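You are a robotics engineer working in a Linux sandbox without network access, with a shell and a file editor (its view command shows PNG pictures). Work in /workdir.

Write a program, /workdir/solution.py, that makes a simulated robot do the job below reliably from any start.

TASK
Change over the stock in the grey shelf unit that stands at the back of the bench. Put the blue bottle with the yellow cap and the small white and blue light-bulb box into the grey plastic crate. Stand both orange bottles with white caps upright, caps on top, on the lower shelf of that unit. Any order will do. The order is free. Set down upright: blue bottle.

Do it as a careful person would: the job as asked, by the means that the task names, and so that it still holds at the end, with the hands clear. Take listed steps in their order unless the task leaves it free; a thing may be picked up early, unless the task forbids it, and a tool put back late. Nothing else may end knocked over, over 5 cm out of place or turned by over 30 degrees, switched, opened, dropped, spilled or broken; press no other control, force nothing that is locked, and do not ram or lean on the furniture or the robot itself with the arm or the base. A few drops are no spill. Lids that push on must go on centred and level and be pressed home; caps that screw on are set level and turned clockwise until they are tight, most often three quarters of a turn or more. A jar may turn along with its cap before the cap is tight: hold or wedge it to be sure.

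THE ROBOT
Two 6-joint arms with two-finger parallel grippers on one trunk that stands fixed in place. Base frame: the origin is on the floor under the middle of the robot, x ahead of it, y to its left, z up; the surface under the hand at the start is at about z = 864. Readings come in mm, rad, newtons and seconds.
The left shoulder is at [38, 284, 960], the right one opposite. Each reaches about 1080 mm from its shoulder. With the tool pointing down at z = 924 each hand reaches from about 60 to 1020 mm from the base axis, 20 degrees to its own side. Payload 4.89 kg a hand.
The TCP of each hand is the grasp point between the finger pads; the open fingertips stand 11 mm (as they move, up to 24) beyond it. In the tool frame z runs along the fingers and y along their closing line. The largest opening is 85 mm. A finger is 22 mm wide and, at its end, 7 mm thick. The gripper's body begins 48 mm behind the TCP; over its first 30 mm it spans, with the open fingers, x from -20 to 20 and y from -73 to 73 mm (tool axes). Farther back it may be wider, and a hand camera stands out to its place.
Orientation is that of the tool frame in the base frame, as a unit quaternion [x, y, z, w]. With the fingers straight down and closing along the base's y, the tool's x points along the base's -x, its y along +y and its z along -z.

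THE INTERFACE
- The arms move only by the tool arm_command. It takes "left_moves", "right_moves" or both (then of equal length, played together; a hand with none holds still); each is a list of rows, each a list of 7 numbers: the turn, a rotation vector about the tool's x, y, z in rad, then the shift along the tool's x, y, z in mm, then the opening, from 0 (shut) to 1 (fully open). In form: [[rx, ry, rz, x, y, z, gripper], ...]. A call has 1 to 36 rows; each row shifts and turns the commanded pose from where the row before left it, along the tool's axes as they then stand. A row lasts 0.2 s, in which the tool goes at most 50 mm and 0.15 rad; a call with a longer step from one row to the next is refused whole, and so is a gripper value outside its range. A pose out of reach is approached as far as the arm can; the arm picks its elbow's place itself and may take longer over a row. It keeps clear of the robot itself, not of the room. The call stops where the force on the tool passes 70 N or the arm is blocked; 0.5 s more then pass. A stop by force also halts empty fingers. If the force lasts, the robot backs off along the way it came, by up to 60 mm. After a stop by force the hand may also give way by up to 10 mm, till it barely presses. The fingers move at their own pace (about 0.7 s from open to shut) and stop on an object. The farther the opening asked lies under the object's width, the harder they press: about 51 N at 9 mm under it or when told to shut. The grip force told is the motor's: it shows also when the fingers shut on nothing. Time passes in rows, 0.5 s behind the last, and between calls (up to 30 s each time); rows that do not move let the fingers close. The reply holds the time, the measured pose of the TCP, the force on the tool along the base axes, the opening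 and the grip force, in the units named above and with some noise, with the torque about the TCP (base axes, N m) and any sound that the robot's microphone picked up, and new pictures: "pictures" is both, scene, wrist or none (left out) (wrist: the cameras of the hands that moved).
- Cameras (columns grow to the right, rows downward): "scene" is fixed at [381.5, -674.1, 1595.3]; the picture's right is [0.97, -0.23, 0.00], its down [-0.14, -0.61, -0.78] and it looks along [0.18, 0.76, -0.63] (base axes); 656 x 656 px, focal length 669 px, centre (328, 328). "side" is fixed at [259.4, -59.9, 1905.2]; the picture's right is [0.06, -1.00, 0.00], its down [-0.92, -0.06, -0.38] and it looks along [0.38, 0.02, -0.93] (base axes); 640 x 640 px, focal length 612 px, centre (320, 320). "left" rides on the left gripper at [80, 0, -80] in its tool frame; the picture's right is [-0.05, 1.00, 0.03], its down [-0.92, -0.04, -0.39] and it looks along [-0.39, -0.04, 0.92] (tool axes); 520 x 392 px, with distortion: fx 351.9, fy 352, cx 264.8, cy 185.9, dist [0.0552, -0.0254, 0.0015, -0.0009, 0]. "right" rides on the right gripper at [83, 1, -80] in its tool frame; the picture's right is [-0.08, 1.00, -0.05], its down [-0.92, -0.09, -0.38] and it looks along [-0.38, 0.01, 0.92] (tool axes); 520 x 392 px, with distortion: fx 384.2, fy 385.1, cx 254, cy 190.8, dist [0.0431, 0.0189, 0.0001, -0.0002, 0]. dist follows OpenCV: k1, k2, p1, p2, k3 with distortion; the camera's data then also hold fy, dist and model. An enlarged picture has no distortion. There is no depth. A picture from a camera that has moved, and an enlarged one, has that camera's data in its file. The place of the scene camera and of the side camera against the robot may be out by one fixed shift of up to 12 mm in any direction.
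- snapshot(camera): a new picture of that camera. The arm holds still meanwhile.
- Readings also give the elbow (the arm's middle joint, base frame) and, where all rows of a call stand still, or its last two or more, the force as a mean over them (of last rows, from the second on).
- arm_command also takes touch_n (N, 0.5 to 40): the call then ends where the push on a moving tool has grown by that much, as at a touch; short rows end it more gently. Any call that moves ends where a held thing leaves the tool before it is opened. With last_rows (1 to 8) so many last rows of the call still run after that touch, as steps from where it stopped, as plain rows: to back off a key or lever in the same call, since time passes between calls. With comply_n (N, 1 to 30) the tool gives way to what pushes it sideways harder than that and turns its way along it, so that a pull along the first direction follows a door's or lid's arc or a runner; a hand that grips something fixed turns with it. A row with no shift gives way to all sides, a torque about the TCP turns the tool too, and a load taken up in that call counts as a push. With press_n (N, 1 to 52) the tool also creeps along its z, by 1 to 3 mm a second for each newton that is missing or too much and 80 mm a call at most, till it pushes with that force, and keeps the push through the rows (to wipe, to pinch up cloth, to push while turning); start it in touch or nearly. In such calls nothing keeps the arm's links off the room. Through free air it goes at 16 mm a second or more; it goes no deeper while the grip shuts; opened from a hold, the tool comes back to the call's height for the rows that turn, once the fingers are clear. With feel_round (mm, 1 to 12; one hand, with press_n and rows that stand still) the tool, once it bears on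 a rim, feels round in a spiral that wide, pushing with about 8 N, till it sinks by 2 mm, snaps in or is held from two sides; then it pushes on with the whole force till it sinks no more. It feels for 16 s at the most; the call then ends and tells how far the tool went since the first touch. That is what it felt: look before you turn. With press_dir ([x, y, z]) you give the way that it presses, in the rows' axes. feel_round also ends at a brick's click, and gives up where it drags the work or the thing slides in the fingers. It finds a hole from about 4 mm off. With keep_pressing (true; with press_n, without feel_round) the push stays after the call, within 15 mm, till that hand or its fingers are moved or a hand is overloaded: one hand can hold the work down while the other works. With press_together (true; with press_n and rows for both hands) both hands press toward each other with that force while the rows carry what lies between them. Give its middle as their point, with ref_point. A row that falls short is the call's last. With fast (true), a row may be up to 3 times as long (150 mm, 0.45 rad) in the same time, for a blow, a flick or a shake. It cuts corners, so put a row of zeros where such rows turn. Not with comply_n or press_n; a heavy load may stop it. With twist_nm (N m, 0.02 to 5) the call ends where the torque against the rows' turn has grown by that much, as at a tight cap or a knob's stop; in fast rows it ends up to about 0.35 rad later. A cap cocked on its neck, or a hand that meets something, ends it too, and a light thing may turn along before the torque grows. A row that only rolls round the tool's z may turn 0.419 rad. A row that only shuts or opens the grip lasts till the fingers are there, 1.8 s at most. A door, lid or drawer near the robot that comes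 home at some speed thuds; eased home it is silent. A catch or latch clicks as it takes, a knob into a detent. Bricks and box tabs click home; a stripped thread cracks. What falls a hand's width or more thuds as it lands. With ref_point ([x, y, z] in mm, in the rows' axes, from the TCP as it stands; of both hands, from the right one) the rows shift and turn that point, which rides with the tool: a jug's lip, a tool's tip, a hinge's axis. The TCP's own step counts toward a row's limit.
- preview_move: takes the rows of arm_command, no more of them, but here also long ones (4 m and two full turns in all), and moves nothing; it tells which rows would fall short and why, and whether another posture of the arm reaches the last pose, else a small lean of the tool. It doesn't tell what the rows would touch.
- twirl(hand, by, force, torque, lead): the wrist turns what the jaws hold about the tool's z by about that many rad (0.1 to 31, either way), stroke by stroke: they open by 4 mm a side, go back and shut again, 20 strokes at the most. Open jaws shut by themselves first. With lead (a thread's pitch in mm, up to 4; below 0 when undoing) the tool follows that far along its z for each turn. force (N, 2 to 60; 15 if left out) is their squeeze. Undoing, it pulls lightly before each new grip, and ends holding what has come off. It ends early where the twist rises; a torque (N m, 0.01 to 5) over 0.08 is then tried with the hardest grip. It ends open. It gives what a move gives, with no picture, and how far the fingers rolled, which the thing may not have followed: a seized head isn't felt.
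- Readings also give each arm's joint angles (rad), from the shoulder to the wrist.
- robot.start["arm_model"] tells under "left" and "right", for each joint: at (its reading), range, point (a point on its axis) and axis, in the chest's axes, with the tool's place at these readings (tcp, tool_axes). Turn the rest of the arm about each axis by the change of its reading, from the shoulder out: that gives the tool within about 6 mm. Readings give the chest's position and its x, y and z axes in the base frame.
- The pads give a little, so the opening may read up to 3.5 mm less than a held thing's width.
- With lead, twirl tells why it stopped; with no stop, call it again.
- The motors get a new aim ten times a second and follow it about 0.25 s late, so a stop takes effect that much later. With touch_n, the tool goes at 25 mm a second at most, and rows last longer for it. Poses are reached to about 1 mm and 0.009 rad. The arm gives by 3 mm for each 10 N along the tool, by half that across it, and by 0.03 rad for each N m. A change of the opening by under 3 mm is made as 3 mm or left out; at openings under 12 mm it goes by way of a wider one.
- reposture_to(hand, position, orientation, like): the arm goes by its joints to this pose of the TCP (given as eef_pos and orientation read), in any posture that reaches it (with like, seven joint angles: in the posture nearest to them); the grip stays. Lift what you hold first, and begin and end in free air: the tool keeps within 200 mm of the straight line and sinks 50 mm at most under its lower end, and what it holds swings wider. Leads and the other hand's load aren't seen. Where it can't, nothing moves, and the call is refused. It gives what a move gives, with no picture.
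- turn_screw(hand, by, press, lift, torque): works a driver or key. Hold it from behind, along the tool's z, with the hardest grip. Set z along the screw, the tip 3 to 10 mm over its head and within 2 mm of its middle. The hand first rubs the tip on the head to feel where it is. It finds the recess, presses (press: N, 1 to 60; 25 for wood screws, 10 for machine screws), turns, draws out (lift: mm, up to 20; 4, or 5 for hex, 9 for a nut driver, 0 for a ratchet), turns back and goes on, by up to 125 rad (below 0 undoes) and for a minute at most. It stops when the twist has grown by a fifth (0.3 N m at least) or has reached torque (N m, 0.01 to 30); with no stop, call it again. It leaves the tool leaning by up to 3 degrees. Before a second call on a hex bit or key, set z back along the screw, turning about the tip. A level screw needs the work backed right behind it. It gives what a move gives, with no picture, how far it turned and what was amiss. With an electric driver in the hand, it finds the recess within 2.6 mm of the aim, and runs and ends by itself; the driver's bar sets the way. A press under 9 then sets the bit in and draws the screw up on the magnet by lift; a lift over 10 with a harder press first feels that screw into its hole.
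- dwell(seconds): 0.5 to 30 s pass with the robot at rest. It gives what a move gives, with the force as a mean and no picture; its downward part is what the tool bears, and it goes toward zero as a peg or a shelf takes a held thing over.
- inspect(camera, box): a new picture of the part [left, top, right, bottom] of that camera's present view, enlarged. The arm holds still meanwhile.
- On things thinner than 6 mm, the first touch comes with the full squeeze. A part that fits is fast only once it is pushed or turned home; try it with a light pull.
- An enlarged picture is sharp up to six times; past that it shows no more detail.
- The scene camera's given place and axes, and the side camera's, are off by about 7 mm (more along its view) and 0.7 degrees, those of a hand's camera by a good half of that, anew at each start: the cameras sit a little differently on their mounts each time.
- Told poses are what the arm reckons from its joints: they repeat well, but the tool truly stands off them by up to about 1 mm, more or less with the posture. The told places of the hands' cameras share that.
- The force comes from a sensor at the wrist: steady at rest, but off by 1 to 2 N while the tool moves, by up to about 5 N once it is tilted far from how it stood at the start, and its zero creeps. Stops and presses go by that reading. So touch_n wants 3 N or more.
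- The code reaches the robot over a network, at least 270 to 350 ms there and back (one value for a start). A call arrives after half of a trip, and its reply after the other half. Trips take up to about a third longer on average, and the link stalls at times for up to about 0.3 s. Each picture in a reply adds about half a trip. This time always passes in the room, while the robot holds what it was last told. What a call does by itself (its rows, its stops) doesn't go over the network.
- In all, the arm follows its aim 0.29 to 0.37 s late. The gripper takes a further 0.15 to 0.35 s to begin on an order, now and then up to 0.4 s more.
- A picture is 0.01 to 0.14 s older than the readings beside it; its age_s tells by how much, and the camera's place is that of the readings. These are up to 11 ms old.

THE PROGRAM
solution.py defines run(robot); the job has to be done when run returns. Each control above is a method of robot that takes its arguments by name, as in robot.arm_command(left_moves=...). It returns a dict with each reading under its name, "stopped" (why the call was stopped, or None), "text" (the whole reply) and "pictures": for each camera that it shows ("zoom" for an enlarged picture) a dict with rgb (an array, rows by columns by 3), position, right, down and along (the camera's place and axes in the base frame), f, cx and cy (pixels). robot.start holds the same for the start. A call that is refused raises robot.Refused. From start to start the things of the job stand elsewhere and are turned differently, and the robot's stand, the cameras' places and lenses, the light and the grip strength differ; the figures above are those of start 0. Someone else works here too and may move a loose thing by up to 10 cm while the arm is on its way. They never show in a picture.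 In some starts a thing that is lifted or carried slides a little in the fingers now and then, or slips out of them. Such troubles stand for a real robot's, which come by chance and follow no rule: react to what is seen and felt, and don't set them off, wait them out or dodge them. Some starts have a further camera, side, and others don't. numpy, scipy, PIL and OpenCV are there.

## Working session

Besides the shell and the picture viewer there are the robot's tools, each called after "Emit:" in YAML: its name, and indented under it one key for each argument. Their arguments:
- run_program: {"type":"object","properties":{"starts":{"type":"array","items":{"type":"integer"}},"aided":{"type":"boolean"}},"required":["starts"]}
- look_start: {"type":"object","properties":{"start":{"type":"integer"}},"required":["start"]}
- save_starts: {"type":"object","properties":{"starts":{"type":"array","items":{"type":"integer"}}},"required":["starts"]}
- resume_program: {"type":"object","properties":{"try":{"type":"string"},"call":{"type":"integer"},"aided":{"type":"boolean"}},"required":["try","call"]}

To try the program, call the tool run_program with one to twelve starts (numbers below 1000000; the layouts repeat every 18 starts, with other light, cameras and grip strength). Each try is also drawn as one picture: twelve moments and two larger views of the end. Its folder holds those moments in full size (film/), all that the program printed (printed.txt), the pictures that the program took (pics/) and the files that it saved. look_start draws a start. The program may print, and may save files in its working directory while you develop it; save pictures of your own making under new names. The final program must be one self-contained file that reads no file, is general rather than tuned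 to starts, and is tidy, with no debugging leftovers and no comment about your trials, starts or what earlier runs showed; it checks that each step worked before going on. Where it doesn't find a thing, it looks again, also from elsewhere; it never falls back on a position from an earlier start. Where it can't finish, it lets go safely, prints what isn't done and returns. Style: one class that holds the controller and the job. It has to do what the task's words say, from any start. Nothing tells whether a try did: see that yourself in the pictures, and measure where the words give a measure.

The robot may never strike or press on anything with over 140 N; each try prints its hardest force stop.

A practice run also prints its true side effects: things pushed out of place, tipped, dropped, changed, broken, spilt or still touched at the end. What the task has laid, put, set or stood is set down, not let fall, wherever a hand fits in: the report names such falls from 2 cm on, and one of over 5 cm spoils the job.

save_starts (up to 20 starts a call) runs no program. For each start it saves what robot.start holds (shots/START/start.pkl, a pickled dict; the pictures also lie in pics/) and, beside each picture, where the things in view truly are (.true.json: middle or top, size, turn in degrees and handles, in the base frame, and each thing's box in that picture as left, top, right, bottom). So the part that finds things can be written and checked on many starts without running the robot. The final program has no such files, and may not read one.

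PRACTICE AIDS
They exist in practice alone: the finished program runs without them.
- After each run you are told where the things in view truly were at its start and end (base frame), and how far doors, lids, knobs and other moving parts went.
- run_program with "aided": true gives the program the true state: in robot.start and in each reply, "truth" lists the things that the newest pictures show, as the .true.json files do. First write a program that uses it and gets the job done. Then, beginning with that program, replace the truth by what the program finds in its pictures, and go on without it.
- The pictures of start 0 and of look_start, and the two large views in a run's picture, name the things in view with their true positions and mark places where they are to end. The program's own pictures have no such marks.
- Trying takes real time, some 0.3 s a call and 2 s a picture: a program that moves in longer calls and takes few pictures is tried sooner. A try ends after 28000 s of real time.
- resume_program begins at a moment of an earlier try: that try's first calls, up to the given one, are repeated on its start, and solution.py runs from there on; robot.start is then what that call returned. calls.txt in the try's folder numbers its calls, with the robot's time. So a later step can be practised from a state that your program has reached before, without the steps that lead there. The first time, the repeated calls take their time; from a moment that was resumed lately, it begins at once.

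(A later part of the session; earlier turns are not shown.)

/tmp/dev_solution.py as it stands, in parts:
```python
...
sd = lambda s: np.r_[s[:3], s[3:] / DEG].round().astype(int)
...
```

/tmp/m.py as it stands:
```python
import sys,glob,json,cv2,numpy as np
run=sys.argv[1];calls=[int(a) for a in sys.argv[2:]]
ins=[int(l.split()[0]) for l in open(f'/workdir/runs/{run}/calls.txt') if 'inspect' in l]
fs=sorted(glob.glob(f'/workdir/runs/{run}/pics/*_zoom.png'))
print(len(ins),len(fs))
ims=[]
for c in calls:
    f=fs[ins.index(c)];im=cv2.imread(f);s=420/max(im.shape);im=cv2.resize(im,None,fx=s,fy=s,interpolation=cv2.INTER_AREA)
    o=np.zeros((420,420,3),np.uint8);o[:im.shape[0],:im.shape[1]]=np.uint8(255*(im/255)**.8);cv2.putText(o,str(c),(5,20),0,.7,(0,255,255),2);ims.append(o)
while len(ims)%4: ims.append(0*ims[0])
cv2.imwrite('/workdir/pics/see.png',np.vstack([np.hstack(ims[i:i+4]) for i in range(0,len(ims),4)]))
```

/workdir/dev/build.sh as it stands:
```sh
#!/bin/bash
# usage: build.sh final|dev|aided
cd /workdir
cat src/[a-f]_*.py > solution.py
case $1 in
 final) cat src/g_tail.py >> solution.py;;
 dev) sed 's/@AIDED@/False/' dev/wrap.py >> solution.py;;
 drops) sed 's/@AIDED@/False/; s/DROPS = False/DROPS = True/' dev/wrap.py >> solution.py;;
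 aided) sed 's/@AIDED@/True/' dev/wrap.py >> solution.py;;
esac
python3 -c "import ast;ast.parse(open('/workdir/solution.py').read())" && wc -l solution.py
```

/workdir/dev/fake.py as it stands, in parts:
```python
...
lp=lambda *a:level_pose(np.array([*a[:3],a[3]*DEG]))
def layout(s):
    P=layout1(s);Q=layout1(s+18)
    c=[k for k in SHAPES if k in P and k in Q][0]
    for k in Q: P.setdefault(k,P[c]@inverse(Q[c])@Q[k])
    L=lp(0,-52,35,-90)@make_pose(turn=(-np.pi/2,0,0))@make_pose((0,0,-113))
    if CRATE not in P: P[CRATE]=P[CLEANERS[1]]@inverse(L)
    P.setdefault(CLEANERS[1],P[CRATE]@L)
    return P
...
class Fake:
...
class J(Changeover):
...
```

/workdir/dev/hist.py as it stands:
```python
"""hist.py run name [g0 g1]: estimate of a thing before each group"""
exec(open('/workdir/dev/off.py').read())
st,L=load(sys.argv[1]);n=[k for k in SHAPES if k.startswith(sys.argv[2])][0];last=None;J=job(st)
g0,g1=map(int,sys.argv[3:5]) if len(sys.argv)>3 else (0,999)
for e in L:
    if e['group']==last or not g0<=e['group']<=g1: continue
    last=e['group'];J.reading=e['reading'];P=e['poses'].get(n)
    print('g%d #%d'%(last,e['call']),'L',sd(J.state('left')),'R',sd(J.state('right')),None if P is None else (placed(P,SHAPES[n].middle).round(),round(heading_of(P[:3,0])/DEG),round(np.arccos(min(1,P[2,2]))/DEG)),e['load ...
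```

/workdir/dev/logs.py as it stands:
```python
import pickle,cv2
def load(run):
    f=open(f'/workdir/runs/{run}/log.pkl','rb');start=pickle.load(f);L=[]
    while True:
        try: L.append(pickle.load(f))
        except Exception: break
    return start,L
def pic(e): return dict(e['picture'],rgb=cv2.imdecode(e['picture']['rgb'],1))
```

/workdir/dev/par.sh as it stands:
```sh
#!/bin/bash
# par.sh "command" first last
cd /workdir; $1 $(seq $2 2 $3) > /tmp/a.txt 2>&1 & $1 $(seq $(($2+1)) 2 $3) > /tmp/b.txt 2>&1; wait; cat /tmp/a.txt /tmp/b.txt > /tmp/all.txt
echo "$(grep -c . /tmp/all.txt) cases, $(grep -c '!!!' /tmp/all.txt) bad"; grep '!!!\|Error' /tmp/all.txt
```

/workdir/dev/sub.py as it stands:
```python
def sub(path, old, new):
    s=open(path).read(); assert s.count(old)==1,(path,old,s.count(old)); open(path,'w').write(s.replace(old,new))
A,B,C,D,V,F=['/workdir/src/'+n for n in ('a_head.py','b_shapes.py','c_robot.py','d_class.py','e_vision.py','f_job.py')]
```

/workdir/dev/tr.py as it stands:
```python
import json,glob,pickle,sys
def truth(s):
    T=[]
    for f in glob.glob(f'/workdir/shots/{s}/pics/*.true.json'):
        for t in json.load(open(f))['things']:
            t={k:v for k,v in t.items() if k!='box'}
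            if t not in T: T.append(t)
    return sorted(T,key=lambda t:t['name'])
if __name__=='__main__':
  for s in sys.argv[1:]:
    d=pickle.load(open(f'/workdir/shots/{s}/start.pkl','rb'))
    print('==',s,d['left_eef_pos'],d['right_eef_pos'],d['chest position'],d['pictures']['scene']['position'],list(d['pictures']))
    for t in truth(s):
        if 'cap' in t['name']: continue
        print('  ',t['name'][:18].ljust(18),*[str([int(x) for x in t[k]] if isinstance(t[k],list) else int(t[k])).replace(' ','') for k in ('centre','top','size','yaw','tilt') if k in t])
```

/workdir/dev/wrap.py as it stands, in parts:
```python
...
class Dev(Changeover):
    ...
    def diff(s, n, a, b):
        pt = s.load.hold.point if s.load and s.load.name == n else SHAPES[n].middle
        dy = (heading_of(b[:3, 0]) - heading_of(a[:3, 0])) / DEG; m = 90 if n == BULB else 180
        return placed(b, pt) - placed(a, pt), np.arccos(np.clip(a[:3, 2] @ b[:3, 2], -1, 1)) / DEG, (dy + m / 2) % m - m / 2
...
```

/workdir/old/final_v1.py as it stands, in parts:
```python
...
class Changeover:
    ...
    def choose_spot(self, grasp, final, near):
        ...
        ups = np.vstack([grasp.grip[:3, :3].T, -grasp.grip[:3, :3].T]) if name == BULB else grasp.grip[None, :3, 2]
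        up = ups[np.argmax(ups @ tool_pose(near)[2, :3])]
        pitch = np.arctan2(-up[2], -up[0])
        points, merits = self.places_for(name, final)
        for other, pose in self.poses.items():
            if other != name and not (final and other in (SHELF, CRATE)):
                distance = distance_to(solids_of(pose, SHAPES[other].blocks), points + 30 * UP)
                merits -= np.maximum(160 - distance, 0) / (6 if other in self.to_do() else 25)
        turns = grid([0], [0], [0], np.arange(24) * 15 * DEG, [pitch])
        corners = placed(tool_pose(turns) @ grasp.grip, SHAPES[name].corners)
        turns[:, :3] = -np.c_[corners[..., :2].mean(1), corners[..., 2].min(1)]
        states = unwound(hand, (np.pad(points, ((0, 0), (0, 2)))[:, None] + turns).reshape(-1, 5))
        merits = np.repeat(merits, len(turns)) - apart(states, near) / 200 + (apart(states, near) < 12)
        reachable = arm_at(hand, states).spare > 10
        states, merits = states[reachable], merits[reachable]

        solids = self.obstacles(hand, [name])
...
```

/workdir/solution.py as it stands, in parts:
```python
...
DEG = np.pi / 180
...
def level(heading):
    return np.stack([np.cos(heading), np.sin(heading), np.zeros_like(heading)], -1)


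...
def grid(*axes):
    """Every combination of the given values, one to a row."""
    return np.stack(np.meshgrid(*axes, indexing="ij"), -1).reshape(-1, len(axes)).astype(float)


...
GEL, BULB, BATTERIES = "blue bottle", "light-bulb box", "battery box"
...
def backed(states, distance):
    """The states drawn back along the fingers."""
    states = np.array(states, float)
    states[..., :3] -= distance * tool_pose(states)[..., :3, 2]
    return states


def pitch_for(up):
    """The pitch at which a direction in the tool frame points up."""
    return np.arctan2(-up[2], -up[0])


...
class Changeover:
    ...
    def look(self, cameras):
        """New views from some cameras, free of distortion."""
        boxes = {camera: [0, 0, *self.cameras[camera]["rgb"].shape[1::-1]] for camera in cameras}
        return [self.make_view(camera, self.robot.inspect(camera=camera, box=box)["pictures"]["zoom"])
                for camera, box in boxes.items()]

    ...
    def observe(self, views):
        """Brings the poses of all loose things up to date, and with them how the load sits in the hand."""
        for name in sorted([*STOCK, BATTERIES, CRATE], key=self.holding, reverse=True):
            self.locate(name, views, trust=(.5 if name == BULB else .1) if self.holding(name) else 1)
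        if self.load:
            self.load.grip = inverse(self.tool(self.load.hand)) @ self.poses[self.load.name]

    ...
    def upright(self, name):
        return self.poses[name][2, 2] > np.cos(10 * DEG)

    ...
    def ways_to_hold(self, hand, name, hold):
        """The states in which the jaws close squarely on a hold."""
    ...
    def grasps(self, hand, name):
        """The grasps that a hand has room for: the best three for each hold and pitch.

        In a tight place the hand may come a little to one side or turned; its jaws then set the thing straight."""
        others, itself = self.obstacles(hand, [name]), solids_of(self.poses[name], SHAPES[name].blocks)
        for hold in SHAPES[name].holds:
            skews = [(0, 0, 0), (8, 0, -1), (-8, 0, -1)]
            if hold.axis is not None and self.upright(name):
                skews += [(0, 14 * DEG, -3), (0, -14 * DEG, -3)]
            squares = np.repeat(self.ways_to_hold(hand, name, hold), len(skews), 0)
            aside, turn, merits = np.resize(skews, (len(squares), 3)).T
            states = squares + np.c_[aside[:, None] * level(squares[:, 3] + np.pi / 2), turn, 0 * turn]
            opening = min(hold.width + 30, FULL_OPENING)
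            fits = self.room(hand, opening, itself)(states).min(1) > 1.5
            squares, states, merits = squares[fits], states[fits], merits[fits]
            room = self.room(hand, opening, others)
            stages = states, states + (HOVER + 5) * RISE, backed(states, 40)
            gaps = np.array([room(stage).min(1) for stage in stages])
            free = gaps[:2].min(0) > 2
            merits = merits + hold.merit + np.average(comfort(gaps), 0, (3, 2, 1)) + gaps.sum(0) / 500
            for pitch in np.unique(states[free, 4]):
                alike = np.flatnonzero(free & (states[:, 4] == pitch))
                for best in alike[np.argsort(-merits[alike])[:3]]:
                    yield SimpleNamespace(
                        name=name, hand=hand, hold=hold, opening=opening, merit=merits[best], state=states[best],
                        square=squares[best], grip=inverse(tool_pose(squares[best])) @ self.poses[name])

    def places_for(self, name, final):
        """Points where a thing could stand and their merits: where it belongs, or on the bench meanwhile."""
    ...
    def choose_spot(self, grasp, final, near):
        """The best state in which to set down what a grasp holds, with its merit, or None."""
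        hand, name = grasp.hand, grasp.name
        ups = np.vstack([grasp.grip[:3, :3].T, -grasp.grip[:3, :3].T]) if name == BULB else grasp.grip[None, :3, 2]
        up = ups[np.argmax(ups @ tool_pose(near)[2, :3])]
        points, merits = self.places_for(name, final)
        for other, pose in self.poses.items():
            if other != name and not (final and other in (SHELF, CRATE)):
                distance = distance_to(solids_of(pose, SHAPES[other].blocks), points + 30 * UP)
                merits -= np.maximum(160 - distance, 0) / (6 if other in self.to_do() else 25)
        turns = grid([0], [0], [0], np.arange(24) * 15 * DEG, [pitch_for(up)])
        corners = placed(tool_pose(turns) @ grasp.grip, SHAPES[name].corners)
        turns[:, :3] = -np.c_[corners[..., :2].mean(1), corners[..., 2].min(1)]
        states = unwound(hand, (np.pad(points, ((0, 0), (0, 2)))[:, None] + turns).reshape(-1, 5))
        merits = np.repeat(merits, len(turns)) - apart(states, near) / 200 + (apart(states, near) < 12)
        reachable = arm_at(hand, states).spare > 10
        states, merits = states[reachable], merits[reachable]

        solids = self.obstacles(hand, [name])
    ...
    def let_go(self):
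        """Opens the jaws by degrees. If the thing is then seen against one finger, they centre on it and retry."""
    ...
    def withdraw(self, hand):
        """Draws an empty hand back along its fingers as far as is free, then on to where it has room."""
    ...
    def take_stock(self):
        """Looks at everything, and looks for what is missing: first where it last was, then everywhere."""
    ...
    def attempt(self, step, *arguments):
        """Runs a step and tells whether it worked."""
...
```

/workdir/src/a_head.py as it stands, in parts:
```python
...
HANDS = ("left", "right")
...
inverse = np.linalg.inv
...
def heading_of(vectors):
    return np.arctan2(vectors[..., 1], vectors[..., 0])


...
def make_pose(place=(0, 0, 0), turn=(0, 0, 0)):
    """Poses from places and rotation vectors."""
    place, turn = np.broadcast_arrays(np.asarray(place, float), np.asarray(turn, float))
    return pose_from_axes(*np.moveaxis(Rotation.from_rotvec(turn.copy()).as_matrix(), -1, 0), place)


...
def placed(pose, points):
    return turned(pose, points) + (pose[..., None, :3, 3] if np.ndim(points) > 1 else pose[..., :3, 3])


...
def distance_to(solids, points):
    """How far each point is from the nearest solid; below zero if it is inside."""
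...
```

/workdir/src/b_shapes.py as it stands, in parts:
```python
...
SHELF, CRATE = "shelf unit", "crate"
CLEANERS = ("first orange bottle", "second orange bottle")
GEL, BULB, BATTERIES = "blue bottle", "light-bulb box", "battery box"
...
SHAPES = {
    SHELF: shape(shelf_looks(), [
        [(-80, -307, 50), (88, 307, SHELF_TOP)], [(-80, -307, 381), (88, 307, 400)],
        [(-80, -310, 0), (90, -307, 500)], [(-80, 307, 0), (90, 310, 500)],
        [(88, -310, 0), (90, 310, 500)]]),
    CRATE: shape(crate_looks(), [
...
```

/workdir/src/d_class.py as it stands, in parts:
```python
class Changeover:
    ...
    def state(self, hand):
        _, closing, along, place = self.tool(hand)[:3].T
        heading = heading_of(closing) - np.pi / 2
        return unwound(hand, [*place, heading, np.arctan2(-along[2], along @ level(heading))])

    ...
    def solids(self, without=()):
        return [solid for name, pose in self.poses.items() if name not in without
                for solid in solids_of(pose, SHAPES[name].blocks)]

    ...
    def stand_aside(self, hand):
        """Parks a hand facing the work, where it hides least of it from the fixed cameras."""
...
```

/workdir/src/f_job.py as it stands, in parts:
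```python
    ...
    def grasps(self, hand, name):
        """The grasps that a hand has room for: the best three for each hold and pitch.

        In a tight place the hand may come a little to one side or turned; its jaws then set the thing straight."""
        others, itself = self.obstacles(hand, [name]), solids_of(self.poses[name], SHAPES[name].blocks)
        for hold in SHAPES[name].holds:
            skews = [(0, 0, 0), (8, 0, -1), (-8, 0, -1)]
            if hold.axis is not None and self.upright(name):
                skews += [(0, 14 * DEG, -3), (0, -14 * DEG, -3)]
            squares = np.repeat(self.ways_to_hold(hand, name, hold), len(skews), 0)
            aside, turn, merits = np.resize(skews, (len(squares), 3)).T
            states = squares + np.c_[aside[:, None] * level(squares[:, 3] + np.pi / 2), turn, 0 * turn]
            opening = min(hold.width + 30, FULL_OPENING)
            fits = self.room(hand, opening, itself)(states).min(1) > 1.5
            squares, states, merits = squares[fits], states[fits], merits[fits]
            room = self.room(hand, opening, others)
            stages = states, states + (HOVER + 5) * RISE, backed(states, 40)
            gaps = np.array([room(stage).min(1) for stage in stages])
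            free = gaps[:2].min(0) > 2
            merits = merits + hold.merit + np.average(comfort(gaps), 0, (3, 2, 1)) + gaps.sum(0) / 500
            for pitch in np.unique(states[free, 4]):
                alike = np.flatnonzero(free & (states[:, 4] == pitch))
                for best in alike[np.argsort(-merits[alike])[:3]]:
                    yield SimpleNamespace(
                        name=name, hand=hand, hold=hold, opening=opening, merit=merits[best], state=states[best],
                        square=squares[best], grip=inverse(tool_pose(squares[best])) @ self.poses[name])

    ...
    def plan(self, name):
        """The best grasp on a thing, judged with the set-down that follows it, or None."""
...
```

```bash
cd /workdir && for r in 908 902; do awk '{printf "%s", ($4=="inspect"?"i":"\n" $1 "a")}' runs/035_start$r/calls.txt | tr '\n' ' ' | sed -E 's/ [0-9]+a( |$)/ /g; s/ [0-9]+a( |$)/ /g; s/ai/i/g'; echo; done; python3 - <<'E'
import cv2,numpy as np
a=[cv2.imread(f'/workdir/runs/035_start{r}/film.png')[:600] for r in (908,902)]
cv2.imwrite('/workdir/pics/see.png',np.vstack(a))
E
```

```text
 2iiii 8i 10i 12i 14i 16i 19i 21i 23i 25i 27i 29iiiiii 37iii 41iii 45iii 52a 54iiii 59iiii 64iiii 72a 75iii 79iii 83iiii 89iii 93iii 97iii 104iiii 109iiii 114iiii 122a 125iii 129iii 133iiii 139iii 143iii 150iiii 155iiii 160iiii 168a 171iii 175iii 179iiii 185iii 189iii 193iii 200iiii 206iiii 211iiii 216iiiiiiiiiiii 232a 234iii 240iiii
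 2iiii 8i 10i 12i 14i 16i 19i 21i 23i 25i 27i 29iiiiii 37iii 41iii 48iiii 53iiii 58iiii 66a 69iii 73iii 77iiii 83iii 87iii 92iiii 98iii 102iii 106iii 113a 115iiii 120iiii 125iiii 133a 136iii 140iii 144iiii 149iii 153iii 157iii 164iiii 169iiii 174iiii 179iiii 187a 188iii 192iii 196iiii 202iii 206iii 210iii 217iiii 222iiii 227iiii 235a 238iii 242iii 246iiii
```

View /workdir/pics/see.png

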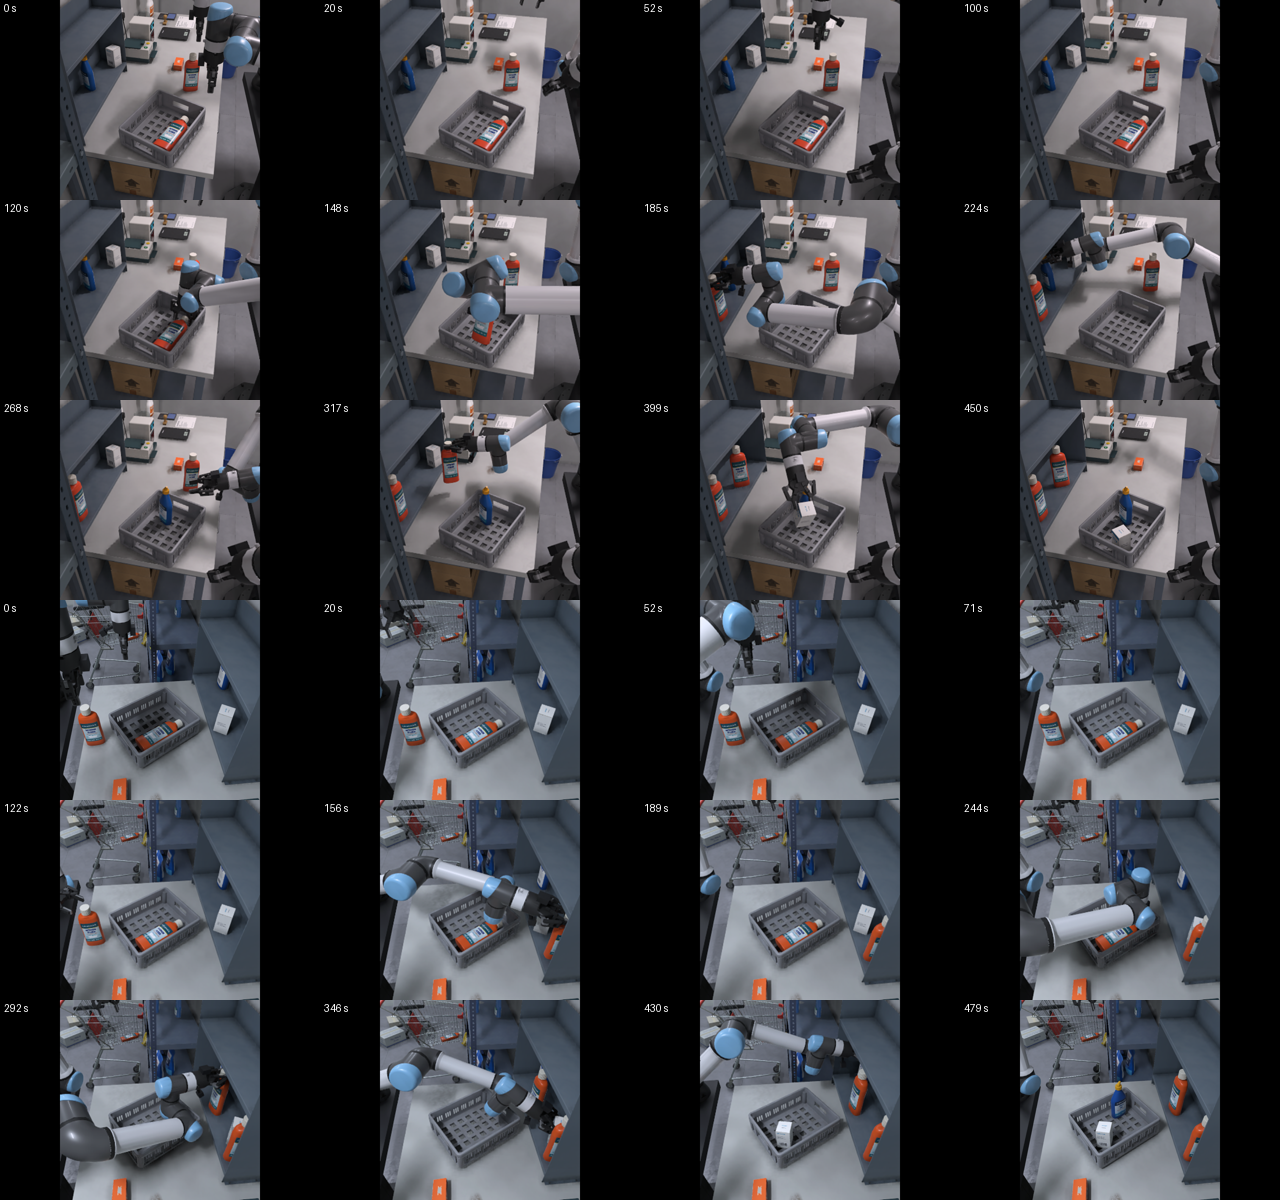

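```bash
cd /workdir && python3 /tmp/m.py 035_start908 202 208 213 212 218 217 235 236 && cp pics/see.png /tmp/s1.png && python3 /tmp/m.py 035_start902 167 172 177 182 && python3 -c "
import cv2,numpy as np
cv2.imwrite('/workdir/pics/see.png',cv2.resize(np.vstack([cv2.imread('/tmp/s1.png'),cv2.imread('/workdir/pics/see.png')[:330]]),None,fx=.85,fy=.85,interpolation=cv2.INTER_AREA))"
```

```text
150 150
155 155
```

View /workdir/pics/see.png

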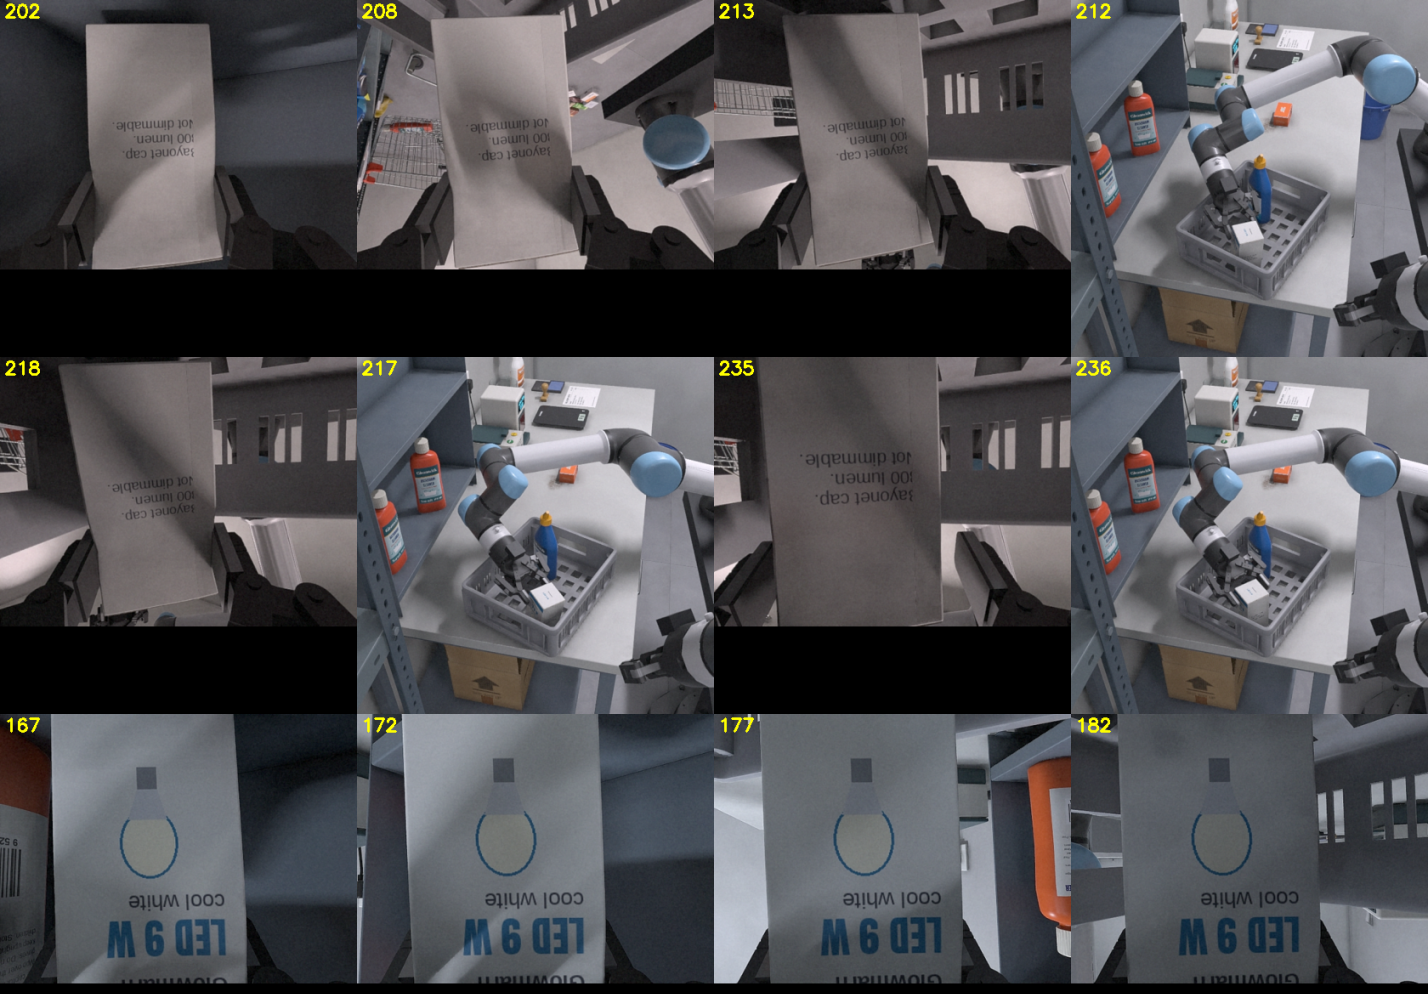

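```bash
cd /workdir && cp solution.py old/final_v2.py && cp -r src old/src_v2 && cat > /tmp/ed.py <<'E'
exec(open('/workdir/dev/sub.py').read())
sub(F,'''        points, merits = self.places_for(name, final)
''','''        lean = 18 * DEG if name == BULB else 0  # from this the box falls back on its foot
        pitch = np.clip(near[4], pitch_for(up) - lean, pitch_for(up) + lean)
        points, merits = self.places_for(name, final)
''')
sub(F,'''[pitch_for(up)])''','''[pitch])''')
E
python3 /tmp/ed.py; dev/build.sh dev
```

```text
1489 solution.py
```

Emit:
run_program:
  starts: [908,2006,2024,2042]
  aided: true

```text
start 908: the program ran to its end; ended at 444 s after 232 calls; force stops 0; side effects: none; picture: runs/036_start908/film.png
truly, at the start (base frame, mm): bathroom cleaner bottle middle [586.0, 121.0, 885.0], turned 153.0 degrees; lower display shelf top [1022.0, -113.0, 920.0], turned -97.0 degrees; boxed bulb middle [970.0, -376.0, 978.0], turned -29.0 degrees; tote top [632.0, 98.0, 862.0], turned -117.0 degrees; toilet gel bottle middle [1050.0, -136.0, 1014.0], turned 139.0 degrees; bathroom cleaner bottle middle [513.0, -264.0, 963.0], turned -169.0 degrees; bathroom cleaner cap middle [513.0, -264.0, 1065.0], turned -169.0 degrees; bathroom cleaner cap middle [540.0, 31.0, 885.0], turned 153.0 degrees; grey tote middle [632.0, 98.0, 905.0], turned -117.0 degrees; battery box middle [590.0, -494.0, 870.0], turned -97.0 degrees
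truly, at the end (base frame, mm): bathroom cleaner bottle middle [1025.0, 88.0, 1033.0], turned -101.0 degrees; lower display shelf top [1022.0, -113.0, 920.0], turned -97.0 degrees; boxed bulb middle [614.0, 190.0, 920.0]; tote top [632.0, 97.0, 862.0], turned -117.0 degrees; toilet gel bottle middle [629.0, 14.0, 956.0], turned 126.0 degrees; bathroom cleaner bottle middle [991.0, -171.0, 1033.0], turned -169.0 degrees; battery box middle [590.0, -494.0, 870.0], turned -97.0 degrees; clear key middle [798.0, -595.0, 952.0], slid to -0.0 (shut 0.0, open 2.0); print key middle [804.0, -540.0, 952.0], slid to -0.0 (shut 0.0, open 2.0); price labeller middle [842.0, -635.0, 958.0], turned -97.0 degrees
truly, parts that move: print key slides from 0 (shut) to 2 (open) mm: -0 at the start, -0 to -0 on the way, -0 at the end; clear key slides from 0 (shut) to 2 (open) mm: -0 at the start, -0 to -0 on the way, -0 at the end; labeller roll lid turns from 0 (shut) to 105 (open) degrees: -0 at the start, -0 to -0 on the way, -0 at the end; left bench drawer slides from 0 (shut) to 330 (open) mm: 0 at the start, 0 to 0 on the way, 0 at the end
#35 g13 secon l z215 m-19
#87 g22 blue  r z184 m-10
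#137 g31 first r z215 m-9
#183 g39 light r z85 m-33
   w 55.1 N 3.4
The stock is changed over.
calls 232 robot 441 real 862 cpu 126

start 2006: the program ran to its end; ended at 433 s after 232 calls; force stops 0; side effects: none; picture: runs/036_start2006/film.png
truly, at the start (base frame, mm): bathroom cleaner bottle middle [586.0, 121.0, 885.0], turned 153.0 degrees; lower display shelf top [1022.0, -113.0, 920.0], turned -97.0 degrees; boxed bulb middle [970.0, -376.0, 978.0], turned -29.0 degrees; tote top [632.0, 98.0, 862.0], turned -117.0 degrees; toilet gel bottle middle [1050.0, -136.0, 1014.0], turned 139.0 degrees; bathroom cleaner bottle middle [513.0, -264.0, 963.0], turned -169.0 degrees; bathroom cleaner cap middle [513.0, -264.0, 1065.0], turned -169.0 degrees; bathroom cleaner cap middle [540.0, 31.0, 885.0], turned 153.0 degrees; grey tote middle [632.0, 98.0, 905.0], turned -117.0 degrees
truly, at the end (base frame, mm): bathroom cleaner bottle middle [1021.0, 86.0, 1033.0], turned -108.0 degrees; lower display shelf top [1022.0, -113.0, 920.0], turned -97.0 degrees; boxed bulb middle [635.0, 177.0, 920.0]; tote top [632.0, 98.0, 862.0], turned -117.0 degrees; toilet gel bottle middle [554.0, 25.0, 956.0], turned 156.0 degrees; bathroom cleaner bottle middle [991.0, -170.0, 1033.0], turned -154.0 degrees; battery box middle [590.0, -494.0, 870.0], turned -97.0 degrees; clear key middle [798.0, -595.0, 952.0], slid to -0.0 (shut 0.0, open 2.0); print key middle [804.0, -540.0, 952.0], slid to -0.0 (shut 0.0, open 2.0); price labeller middle [842.0, -635.0, 958.0], turned -97.0 degrees
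truly, parts that move: print key slides from 0 (shut) to 2 (open) mm: -0 at the start, -0 to -0 on the way, -0 at the end; clear key slides from 0 (shut) to 2 (open) mm: -0 at the start, -0 to -0 on the way, -0 at the end; labeller roll lid turns from 0 (shut) to 105 (open) degrees: -0 at the start, -0 to -0 on the way, -0 at the end; left bench drawer slides from 0 (shut) to 330 (open) mm: 0 at the start, 0 to 0 on the way, 0 at the end
#35 g13 secon l z215 m-19
#87 g22 blue  r z184 m-10
#137 g31 first r z215 m-9
#183 g39 light r z85 m-27
   w 55.2 N 3.9
The stock is changed over.
calls 232 robot 430 real 831 cpu 126

start 2024: the program ran to its end; ended at 454 s after 235 calls; force stops 0; side effects: none; picture: runs/036_start2024/film.png
truly, at the start (base frame, mm): bathroom cleaner bottle middle [586.0, 121.0, 885.0], turned 153.0 degrees; lower display shelf top [1022.0, -113.0, 920.0], turned -97.0 degrees; boxed bulb middle [970.0, -376.0, 978.0], turned -29.0 degrees; tote top [632.0, 98.0, 862.0], turned -117.0 degrees; toilet gel bottle middle [1050.0, -136.0, 1014.0], turned 139.0 degrees; bathroom cleaner bottle middle [513.0, -264.0, 963.0], turned -169.0 degrees; bathroom cleaner cap middle [513.0, -264.0, 1065.0], turned -169.0 degrees; bathroom cleaner cap middle [540.0, 31.0, 885.0], turned 153.0 degrees; grey tote middle [632.0, 98.0, 905.0], turned -117.0 degrees; battery box middle [590.0, -494.0, 870.0], turned -97.0 degrees
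truly, at the end (base frame, mm): bathroom cleaner bottle middle [1020.0, 91.0, 1033.0], turned -98.0 degrees; lower display shelf top [1022.0, -113.0, 920.0], turned -97.0 degrees; boxed bulb middle [615.0, 188.0, 920.0]; tote top [632.0, 98.0, 862.0], turned -117.0 degrees; toilet gel bottle middle [629.0, 16.0, 956.0], turned 126.0 degrees; bathroom cleaner bottle middle [990.0, -169.0, 1033.0], turned -154.0 degrees; battery box middle [590.0, -494.0, 870.0], turned -97.0 degrees; clear key middle [798.0, -595.0, 952.0], slid to -0.0 (shut 0.0, open 2.0); print key middle [804.0, -540.0, 952.0], slid to -0.0 (shut 0.0, open 2.0); hand soap box middle [909.0, 724.0, 1335.0], turned -97.0 degrees; hand soap box middle [931.0, 652.0, 1335.0], turned -125.0 degrees; price labeller middle [842.0, -635.0, 958.0], turned -97.0 degrees; hand soap box middle [913.0, 788.0, 1335.0], turned -100.0 degrees; white basket middle [945.0, 720.0, 1345.0], turned -98.0 degrees; labeller roll lid middle [887.0, -580.0, 956.0], turned to -0.0 degrees (shut 0.0, open 105.0)
truly, parts that move: print key slides from 0 (shut) to 2 (open) mm: -0 at the start, -0 to -0 on the way, -0 at the end; clear key slides from 0 (shut) to 2 (open) mm: -0 at the start, -0 to -0 on the way, -0 at the end; labeller roll lid turns from 0 (shut) to 105 (open) degrees: -0 at the start, -0 to -0 on the way, -0 at the end; left bench drawer slides from 0 (shut) to 330 (open) mm: 0 at the start, 0 to 0 on the way, 0 at the end
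#35 g13 secon l z215 m-19
#87 g22 blue  r z184 m-10
#138 g31 first r z215 m-9
#185 g39 light r z85 m-35
   w 55.3 N 3.4
The stock is changed over.
calls 235 robot 451 real 870 cpu 127

start 2042: the program ran to its end; ended at 458 s after 246 calls; force stops 0; side effects: none; picture: runs/036_start2042/film.png
truly, at the start (base frame, mm): bathroom cleaner bottle middle [586.0, 121.0, 885.0], turned 153.0 degrees; lower display shelf top [1022.0, -113.0, 920.0], turned -97.0 degrees; boxed bulb middle [970.0, -376.0, 978.0], turned -29.0 degrees; tote top [632.0, 98.0, 862.0], turned -117.0 degrees; toilet gel bottle middle [1050.0, -136.0, 1014.0], turned 139.0 degrees; bathroom cleaner bottle middle [513.0, -264.0, 963.0], turned -169.0 degrees; bathroom cleaner cap middle [513.0, -264.0, 1065.0], turned -169.0 degrees; bathroom cleaner cap middle [540.0, 31.0, 885.0], turned 153.0 degrees; grey tote middle [632.0, 98.0, 905.0], turned -117.0 degrees; battery box middle [590.0, -494.0, 870.0], turned -97.0 degrees
truly, at the end (base frame, mm): bathroom cleaner bottle middle [1017.0, 66.0, 1033.0], turned -111.0 degrees; lower display shelf top [1022.0, -113.0, 920.0], turned -97.0 degrees; boxed bulb middle [635.0, 182.0, 920.0]; tote top [633.0, 98.0, 862.0], turned -117.0 degrees; toilet gel bottle middle [558.0, 25.0, 956.0], turned 155.0 degrees; bathroom cleaner bottle middle [991.0, -172.0, 1033.0], turned -169.0 degrees; battery box middle [590.0, -494.0, 870.0], turned -97.0 degrees; clear key middle [798.0, -595.0, 952.0], slid to -0.0 (shut 0.0, open 2.0); print key middle [804.0, -540.0, 952.0], slid to -0.0 (shut 0.0, open 2.0); hand soap box middle [931.0, 652.0, 1335.0], turned -125.0 degrees; price labeller middle [842.0, -635.0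, 958.0], turned -97.0 degrees; white basket middle [945.0, 720.0, 1345.0], turned -98.0 degrees; labeller roll lid middle [887.0, -580.0, 956.0], turned to -0.0 degrees (shut 0.0, open 105.0)
truly, parts that move: print key slides from 0 (shut) to 2 (open) mm: -0 at the start, -0 to -0 on the way, -0 at the end; clear key slides from 0 (shut) to 2 (open) mm: -0 at the start, -0 to -0 on the way, -0 at the end; labeller roll lid turns from 0 (shut) to 105 (open) degrees: -0 at the start, -0 to -0 on the way, -0 at the end; left bench drawer slides from 0 (shut) to 330 (open) mm: 0 at the start, 0 to 0 on the way, 0 at the end
#35 g13 secon l z215 m-19
#87 g22 blue  r z184 m-10
#137 g31 first r z215 m-9
#183 g39 light r z85 m-28
   g41 #192 moved light-b [37.1 66.7  0.6] tilt 0.1 yaw 5
pick: the light-bulb box is not where it was
#198 g42 light r z85 m-14
The stock is changed over.
calls 246 robot 455 real 899 cpu 131
```

```bash
cd /workdir && dev/build.sh final && cat > /tmp/l8.py <<'E'
import os
os.environ['OMP_NUM_THREADS']=os.environ['OPENBLAS_NUM_THREADS']='1'
import sys,glob;sys.path.insert(0,'/workdir/dev')
from fake import *
from logs import load
F=Fake(8);j=F.job=J(F);P=layout(8);j.surveyed=True;j.missing=set();j.poses={k:P[k] for k in (SHELF,CRATE,BULB)}
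for h in HANDS: j.stand_aside(h)
L=inverse(P[SHELF])@P[BULB]
if len(sys.argv)>1:
  for r in sorted(glob.glob('runs/0[23]*/log.pkl')):
    if int(r.split('start')[1].split('/')[0])%18==8:
        st,E=load(r.split('/')[1]);e=[e for e in E if e['group']==20]
        if e: Q=inverse(e[0]['poses'][SHELF])@e[0]['poses'][BULB];print((Q-L)[:2,3],round((heading_of(Q[:3,0])-heading_of(L[:3,0]))/DEG+45)%90-45,end='; ')
  print()
for dy in (-6,-4,-2,0,2):
    s=f'dy{dy:3}'
    for dx,yaw in ((0,0),(3,0),(0,-3),(0,3)):
        j.poses[BULB]=P[SHELF]@make_pose((dx,dy,0))@L@lp(0,0,0,yaw);g=j.plan(BULB)
        s+=' | '+('none' if g is None else f'{g.hand[0]} m{g.merit:.0f} off{abs(g.hold.point[:2]).max()} p{g.state[4]/DEG:.0f} t{(g.state-g.square)[3]/DEG:.0f}')
    print(s,flush=True)
E
time python3 /tmp/l8.py x
```

```text
1374 solution.py
[-1.2 -0.6] 0; [-1.8  0.3] 0; [-1.4 -0.7] 0; [-1.6 -0.1] 0; [-1.3 -0.7] 0; Traceback (most recent call last):
  File "/tmp/l8.py", line 18, in <module>
    j.poses[BULB]=P[SHELF]@make_pose((dx,dy,0))@L@lp(0,0,0,yaw);g=j.plan(BULB)
                                                                  ~~~~~~^^^^^^
  File "all", line 837, in plan
  File "all", line 838, in <genexpr>
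  File "all", line 775, in choose_spot
  File "all", line 710, in to_do
  File "all", line 704, in done
  File "all", line 648, in middle
KeyError: 'blue bottle'

real	0m1.868s
user	0m1.271s
sys	0m0.293s
```

```bash
cd /workdir && sed -i 's/j.missing=set();/j.missing={GEL,*CLEANERS};/' /tmp/l8.py && time python3 /tmp/l8.py
```

```text
dy -6 | none | none | none | none
dy -4 | r m-66 off22 p16 t0 | r m-66 off22 p16 t0 | r m-30 off22 p38 t0 | none
dy -2 | r m-30 off22 p30 t0 | r m-31 off22 p30 t0 | r m-26 off22 p30 t0 | r m-35 off22 p30 t0
dy  0 | r m-26 off22 p30 t0 | r m-29 off22 p30 t0 | r m-24 off22 p30 t0 | r m-30 off22 p30 t0
dy  2 | r m-24 off22 p30 t0 | r m-27 off22 p30 t0 | r m-22 off22 p30 t0 | r m-28 off22 p30 t0
real	0m17.812s
user	0m16.859s
sys	0m0.473s
```

```bash
cd /workdir && cat > /tmp/nd.py <<'E'
import os
os.environ['OMP_NUM_THREADS']=os.environ['OPENBLAS_NUM_THREADS']='1'
import sys;sys.path.insert(0,'/workdir/dev')
from fake import *
for n in map(int,sys.argv[1:]):
    F=Fake(n);j=F.job=J(F);P=layout(n);j.surveyed=True;j.missing={GEL,*CLEANERS};j.poses={k:P[k] for k in (SHELF,CRATE,BULB)};r=np.random.default_rng(n)
    for h in HANDS: j.stand_aside(h)
    def gap():
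        pts=placed(j.poses[BULB],SHAPES[BULB].corners);pts[:,2]=j.poses[BULB][2,3]+40;return distance_to(j.solids([BULB]),pts).min()
    can=lambda:any(True for h in HANDS for g in j.grasps(h,BULB))
    tot=0;out=[]
    while tot<25:
        x,y,a=r.uniform(-45,50),r.uniform(-275,-225),r.uniform(-45,45);B=j.poses[BULB]=P[SHELF]@lp(x,y,70,a)
        if gap()<1 or y-30*(np.cos(a*DEG)+abs(np.sin(a*DEG)))<-306: continue
        tot+=1
        if can(): continue
        ok=False
        for f,s in product((0,-90,90),(1,-1)):
            if abs(a+f)>70: continue
            j.poses[BULB]=B@lp(0,0,0,f)@lp(26,-7*s,0,-27*s)
            ok|=can()
        out.append(f'{"+" if ok else "X"}({x:.0f},{y:.0f},{a:.0f})')
    print(n,len(out),' '.join(out),flush=True)
E
time dev/par.sh "python3 /tmp/nd.py" 0 17; echo rescued $(grep -o '+(' /tmp/all.txt | wc -l) not $(grep -o 'X(' /tmp/all.txt | wc -l) of 450; head -4 /tmp/all.txt | cut -c1-260; grep -o 'X([^)]*)' /tmp/all.txt | head -20 | tr '\n' ' '
```

```text
18 cases, 0 bad
rescued 63 not 14 of 450
0 3 +(48,-241,14) +(11,-258,-10) X(40,-264,11)
2 4 +(-8,-266,-14) +(-3,-230,10) +(34,-250,17) +(26,-246,11)
4 1 +(33,-261,-11)
6 6 +(6,-258,-12) +(36,-253,11) X(37,-268,-5) +(11,-259,-7) +(39,-252,4) +(41,-237,3)
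X(40,-264,11) X(37,-268,-5) X(-14,-270,-12) X(49,-269,-11) X(47,-260,-3) X(45,-259,-7) X(47,-267,-2) X(46,-261,13) X(43,-265,12) X(38,-261,9) X(34,-271,5) X(40,-271,11) X(36,-274,-3) X(35,-267,5) 
real	0m35.207s
user	0m58.336s
sys	0m2.290s
```

```bash
cd /workdir && cp src/f_job.py /tmp/f_keep.py && for v in "(0, 8, -8), (14, -14)" "(0, 8, -8), (14, -14, 24, -24)"; do cp /tmp/f_keep.py src/f_job.py; python3 - "$v" <<'E'
import sys
exec(open('/workdir/dev/sub.py').read())
sub(F,'''skews += [(0, 14 * DEG, -3), (0, -14 * DEG, -3)]''','''skews += [(aside, turn * DEG, -3 - abs(aside) / 8) for aside, turn in product(%s)]'''%sys.argv[1])
E
dev/par.sh "python3 /tmp/nd.py" 0 17 >/dev/null; echo "$v: infeasible $(grep -o '[+X](' /tmp/all.txt | wc -l) of 450"; done; grep -o '[+X]([^)]*)' /tmp/all.txt | head -30 | tr '\n' ' '; cp /tmp/f_keep.py src/f_job.py; cat dev/resume.py; python3 dev/hist.py 036_start2006 light 41 44 | cut -c1-140
```

```text
(0, 8, -8), (14, -14): infeasible 43 of 450
(0, 8, -8), (14, -14, 24, -24): infeasible 14 of 450
X(37,-268,-5) +(39,-252,4) +(13,-258,16) +(34,-258,2) +(34,-257,18) +(34,-255,4) +(4,-269,11) X(47,-267,-2) +(40,-254,8) +(38,-261,9) +(34,-271,5) X(36,-274,-3) +(35,-267,5) +(14,-263,-5) """resume.py run group hold 'code': solution.py that restores the state logged at a group and runs code"""
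exec(open('/workdir/dev/off.py').read())
st,L=load(sys.argv[1]);e=[e for e in L if e['group']==int(sys.argv[2])][0]
for p in st['pictures'].values(): p['rgb']=p['rgb'].shape
os.system('/workdir/dev/build.sh dev')
open('/workdir/solution.py','a').write(f'''
def run(robot):
    st, e = pickle.loads({pickle.dumps((st,{k:e[k] for k in ('poses','mounts','load')}))!r})
    for p in st['pictures'].values(): p['rgb'] = np.zeros(p['rgb'])
    t = Tap(robot); t.start = st; j = Dev(t); j.reading = robot.start; j.group = 0; j.drops = {{}}; j.file = open('log.pkl', 'wb'); pickle.dump(st, j.file)
    j.poses, j.mounts, j.missing, j.surveyed = e['poses'], e['mounts'], set(SHAPES) - set(e['poses']), True
    j.openings = {{h: min(j.reading[h + '_grip_width'], 85) for h in HANDS}}
    if e['load']:
        g = j.load = SimpleNamespace(**e['load']); g.hold = SHAPES[g.name].holds[{sys.argv[3]}]; g.opening = min(g.hold.width + 30, 85); j.openings[g.hand] = g.hold.squeeze; j.poses[g.name] = j.tool(g.hand) @ g.grip
    {sys.argv[4]}
''')
g41 #190 L [ 528  589 1231  -69   55] R [ 913 -337 1034  -29   30] (array([ 971., -377.,  979.]), 151, 0) None w67 85 
g42 #194 L [ 528  589 1231  -69   55] R [ 952 -357 1008  -29   30] (array([ 971., -377.,  979.]), 151, 0) None w67 85 
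g43 #201 L [ 528  589 1231  -69   55] R [ 952 -353 1020  -29   30] (array([ 975., -365.,  990.]), 151, 0) light w67 55 
g44 #207 L [ 528  589 1231  -69   55] R [ 682   78 1088   98   30] (array([ 679.,  106., 1056.]), -83, 0) light w67 55 
```

```bash
cd /workdir && cat > /tmp/ed.py <<'E'
exec(open('/workdir/dev/sub.py').read())
s=open(F).read();a=s.index('            skews = [(0, 0, 0)');b=s.index('            opening = min(hold.width + 30')
s=s[:a]+'''            may_turn = hold.axis is not None and self.upright(name)
            skews = grid((0, 8, -8), (0, 14, -14, 24, -24) if may_turn else [0])
            squares = np.repeat(self.ways_to_hold(hand, name, hold), len(skews), 0)
            aside, turn = np.resize(skews, (len(squares), 2)).T
            states = squares + np.c_[aside[:, None] * level(squares[:, 3] + np.pi / 2), turn * DEG, 0 * turn]
            merits = -abs(aside) / 8 - turn ** 2 / 50
'''+s[b:]
open(F,'w').write(s)
E
python3 /tmp/ed.py; cat > /tmp/mk.sh <<'E'
python3 dev/resume.py $1 $2 0 "global SK
    for SK in $3:
        G = [g for h in HANDS for g in j.grasps(h, BULB) if abs(g.hold.point[:2]).max() and g.hold.point[2] == 85 and .5 < g.state[4] < .7]
        if not G: print(SK, 'none'); continue
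        g = max(G, key=lambda g: g.merit); h = g.hand; b = j.poses[BULB]
        if not j.attempt(j.pick, g): j.withdraw(h); j.take_stock(); continue
        s0 = j.state(h); w = lambda: (j.reading[h + '_grip_width'], j.reading[h + '_grip_force']); out = [w()]; j.observe(j.look(j.cameras))
        for t in (backed(s0, 200), s0):
            j.attempt(j.move, h, t); j.robot.dwell(seconds=8); out.append(w()); j.observe(j.look(j.cameras))
        print(SK, h, sd(g.state)[3:], out, 'g', j.group, np.hstack(j.diff(BULB, b, j.poses[BULB])))
        j.attempt(j.set_down); j.load and j.let_go(); j.withdraw(h); j.take_stock(); print('   after', np.hstack(j.diff(BULB, b, j.poses[BULB])))"
sed -i 's/skews = grid((0, 8, -8).*/skews = np.array([SK], float)/' solution.py
E
bash /tmp/mk.sh 034_start2035 22 "((0,-14),(8,-14),(0,24),(-8,24),(8,-24))"; python3 dev/hist.py 034_start2035 light 22 22 | cut -c1-60
```

```text
1489 solution.py
g22 #84 L [ 435  555 1400  -55   55] R [ 532 -592 1399   72 
```

Emit:
resume_program:
  try: "034_start2035"
  call: 87
  aided: true

```text
start 2035: the program ran to its end; ended at 427 s after 137 calls; force stops 0; side effects: none; picture: runs/037_start2035/film.png
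truly, at the start (base frame, mm): bathroom cleaner bottle middle [499.0, 226.0, 889.0], turned -139.0 degrees; lower display shelf top [973.0, 130.0, 925.0], turned -86.0 degrees; boxed bulb middle [938.0, 21.0, 982.0], turned 108.0 degrees; tote top [535.0, 247.0, 867.0], turned -51.0 degrees; toilet gel bottle middle [958.0, 130.0, 1019.0], turned -18.0 degrees; bathroom cleaner bottle middle [594.0, 25.0, 968.0], turned 24.0 degrees; bathroom cleaner cap middle [594.0, 25.0, 1069.0], turned 24.0 degrees; grey tote middle [535.0, 247.0, 910.0], turned -51.0 degrees; battery box middle [517.0, -225.0, 875.0], turned -86.0 degrees; bathroom cleaner cap middle [566.0, 149.0, 889.0], turned -139.0 degrees; print key middle [840.0, -331.0, 956.0], slid to -0.0 (shut 0.0, open 2.0); clear key middle [844.0, -386.0, 956.0], slid to -0.0 (shut 0.0, open 2.0)
truly, at the end (base frame, mm): bathroom cleaner bottle middle [934.0, 325.0, 1038.0], turned -101.0 degrees; lower display shelf top [973.0, 130.0, 925.0], turned -86.0 degrees; boxed bulb middle [958.0, 15.0, 982.0]; tote top [535.0, 247.0, 867.0], turned -51.0 degrees; toilet gel bottle middle [958.0, 130.0, 1019.0], turned -18.0 degrees; bathroom cleaner bottle middle [594.0, 25.0, 968.0], turned 24.0 degrees; toilet gel cap middle [958.0, 130.0, 1120.0], turned -18.0 degrees; print key middle [840.0, -331.0, 956.0], slid to -0.0 (shut 0.0, open 2.0); bathroom cleaner cap middle [594.0, 25.0, 1069.0], turned 24.0 degrees; labeller roll lid middle [929.0, -355.0, 961.0], turned to -0.0 degrees (shut 0.0, open 105.0); clear key middle [844.0, -386.0, 956.0], slid to -0.0 (shut 0.0, open 2.0); price labeller middle [895.0, -417.0, 962.0], turned -86.0 degrees; battery box middle [517.0, -225.0, 875.0], turned -86.0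 degrees; bathroom cleaner cap middle [934.0, 325.0, 1139.0], turned -101.0 degrees; hand soap box middle [740.0, 861.0, 1340.0], turned -134.0 degrees
truly, parts that move: print key slides from 0 (shut) to 2 (open) mm: -0 at the start, -0 to -0 on the way, -0 at the end; clear key slides from 0 (shut) to 2 (open) mm: -0 at the start, -0 to -0 on the way, -0 at the end; labeller roll lid turns from 0 (shut) to 105 (open) degrees: -0 at the start, -0 to -0 on the way, -0 at the end; left bench drawer slides from 0 (shut) to 330 (open) mm: 0 at the start, 0 to 0 on the way, 0 at the end; order carton front flap turns from -90 (shut) to 60 (open) degrees: 6 at the start, 6 to 6 on the way, 6 at the end
(0, -14) right [ 4 38] [(54.8, 4.1), (54.8, 3.9), (54.8, 3.6)] g 5 [-0.8 -4.2  9.2  3.4 -2.3]
   after [-0.7 -1.4  0.3  0.7 -0.8]
(8, -14) none
   w 54.8 N 3.8
(0, 24) right [41 30] [(54.8, 3.8), (54.8, 4.0), (54.8, 3.8)] g 13 [ 1.3  3.8  7.1  2.1 12.8]
   after [-0.8  4.1 -0.2  0.2  1.2]
   w 53.2 N 3.4
(-8, 24) right [42 30] [(53.2, 3.4), (53.2, 3.2), (53.2, 3.4)] g 21 [ 5.5 -3.  10.8  1.8 12.4]
   let go #121+11 aside -6.0 set()
   after [21.1 -7.2 -0.6  0.8 -0.5]
(8, -24) none
```

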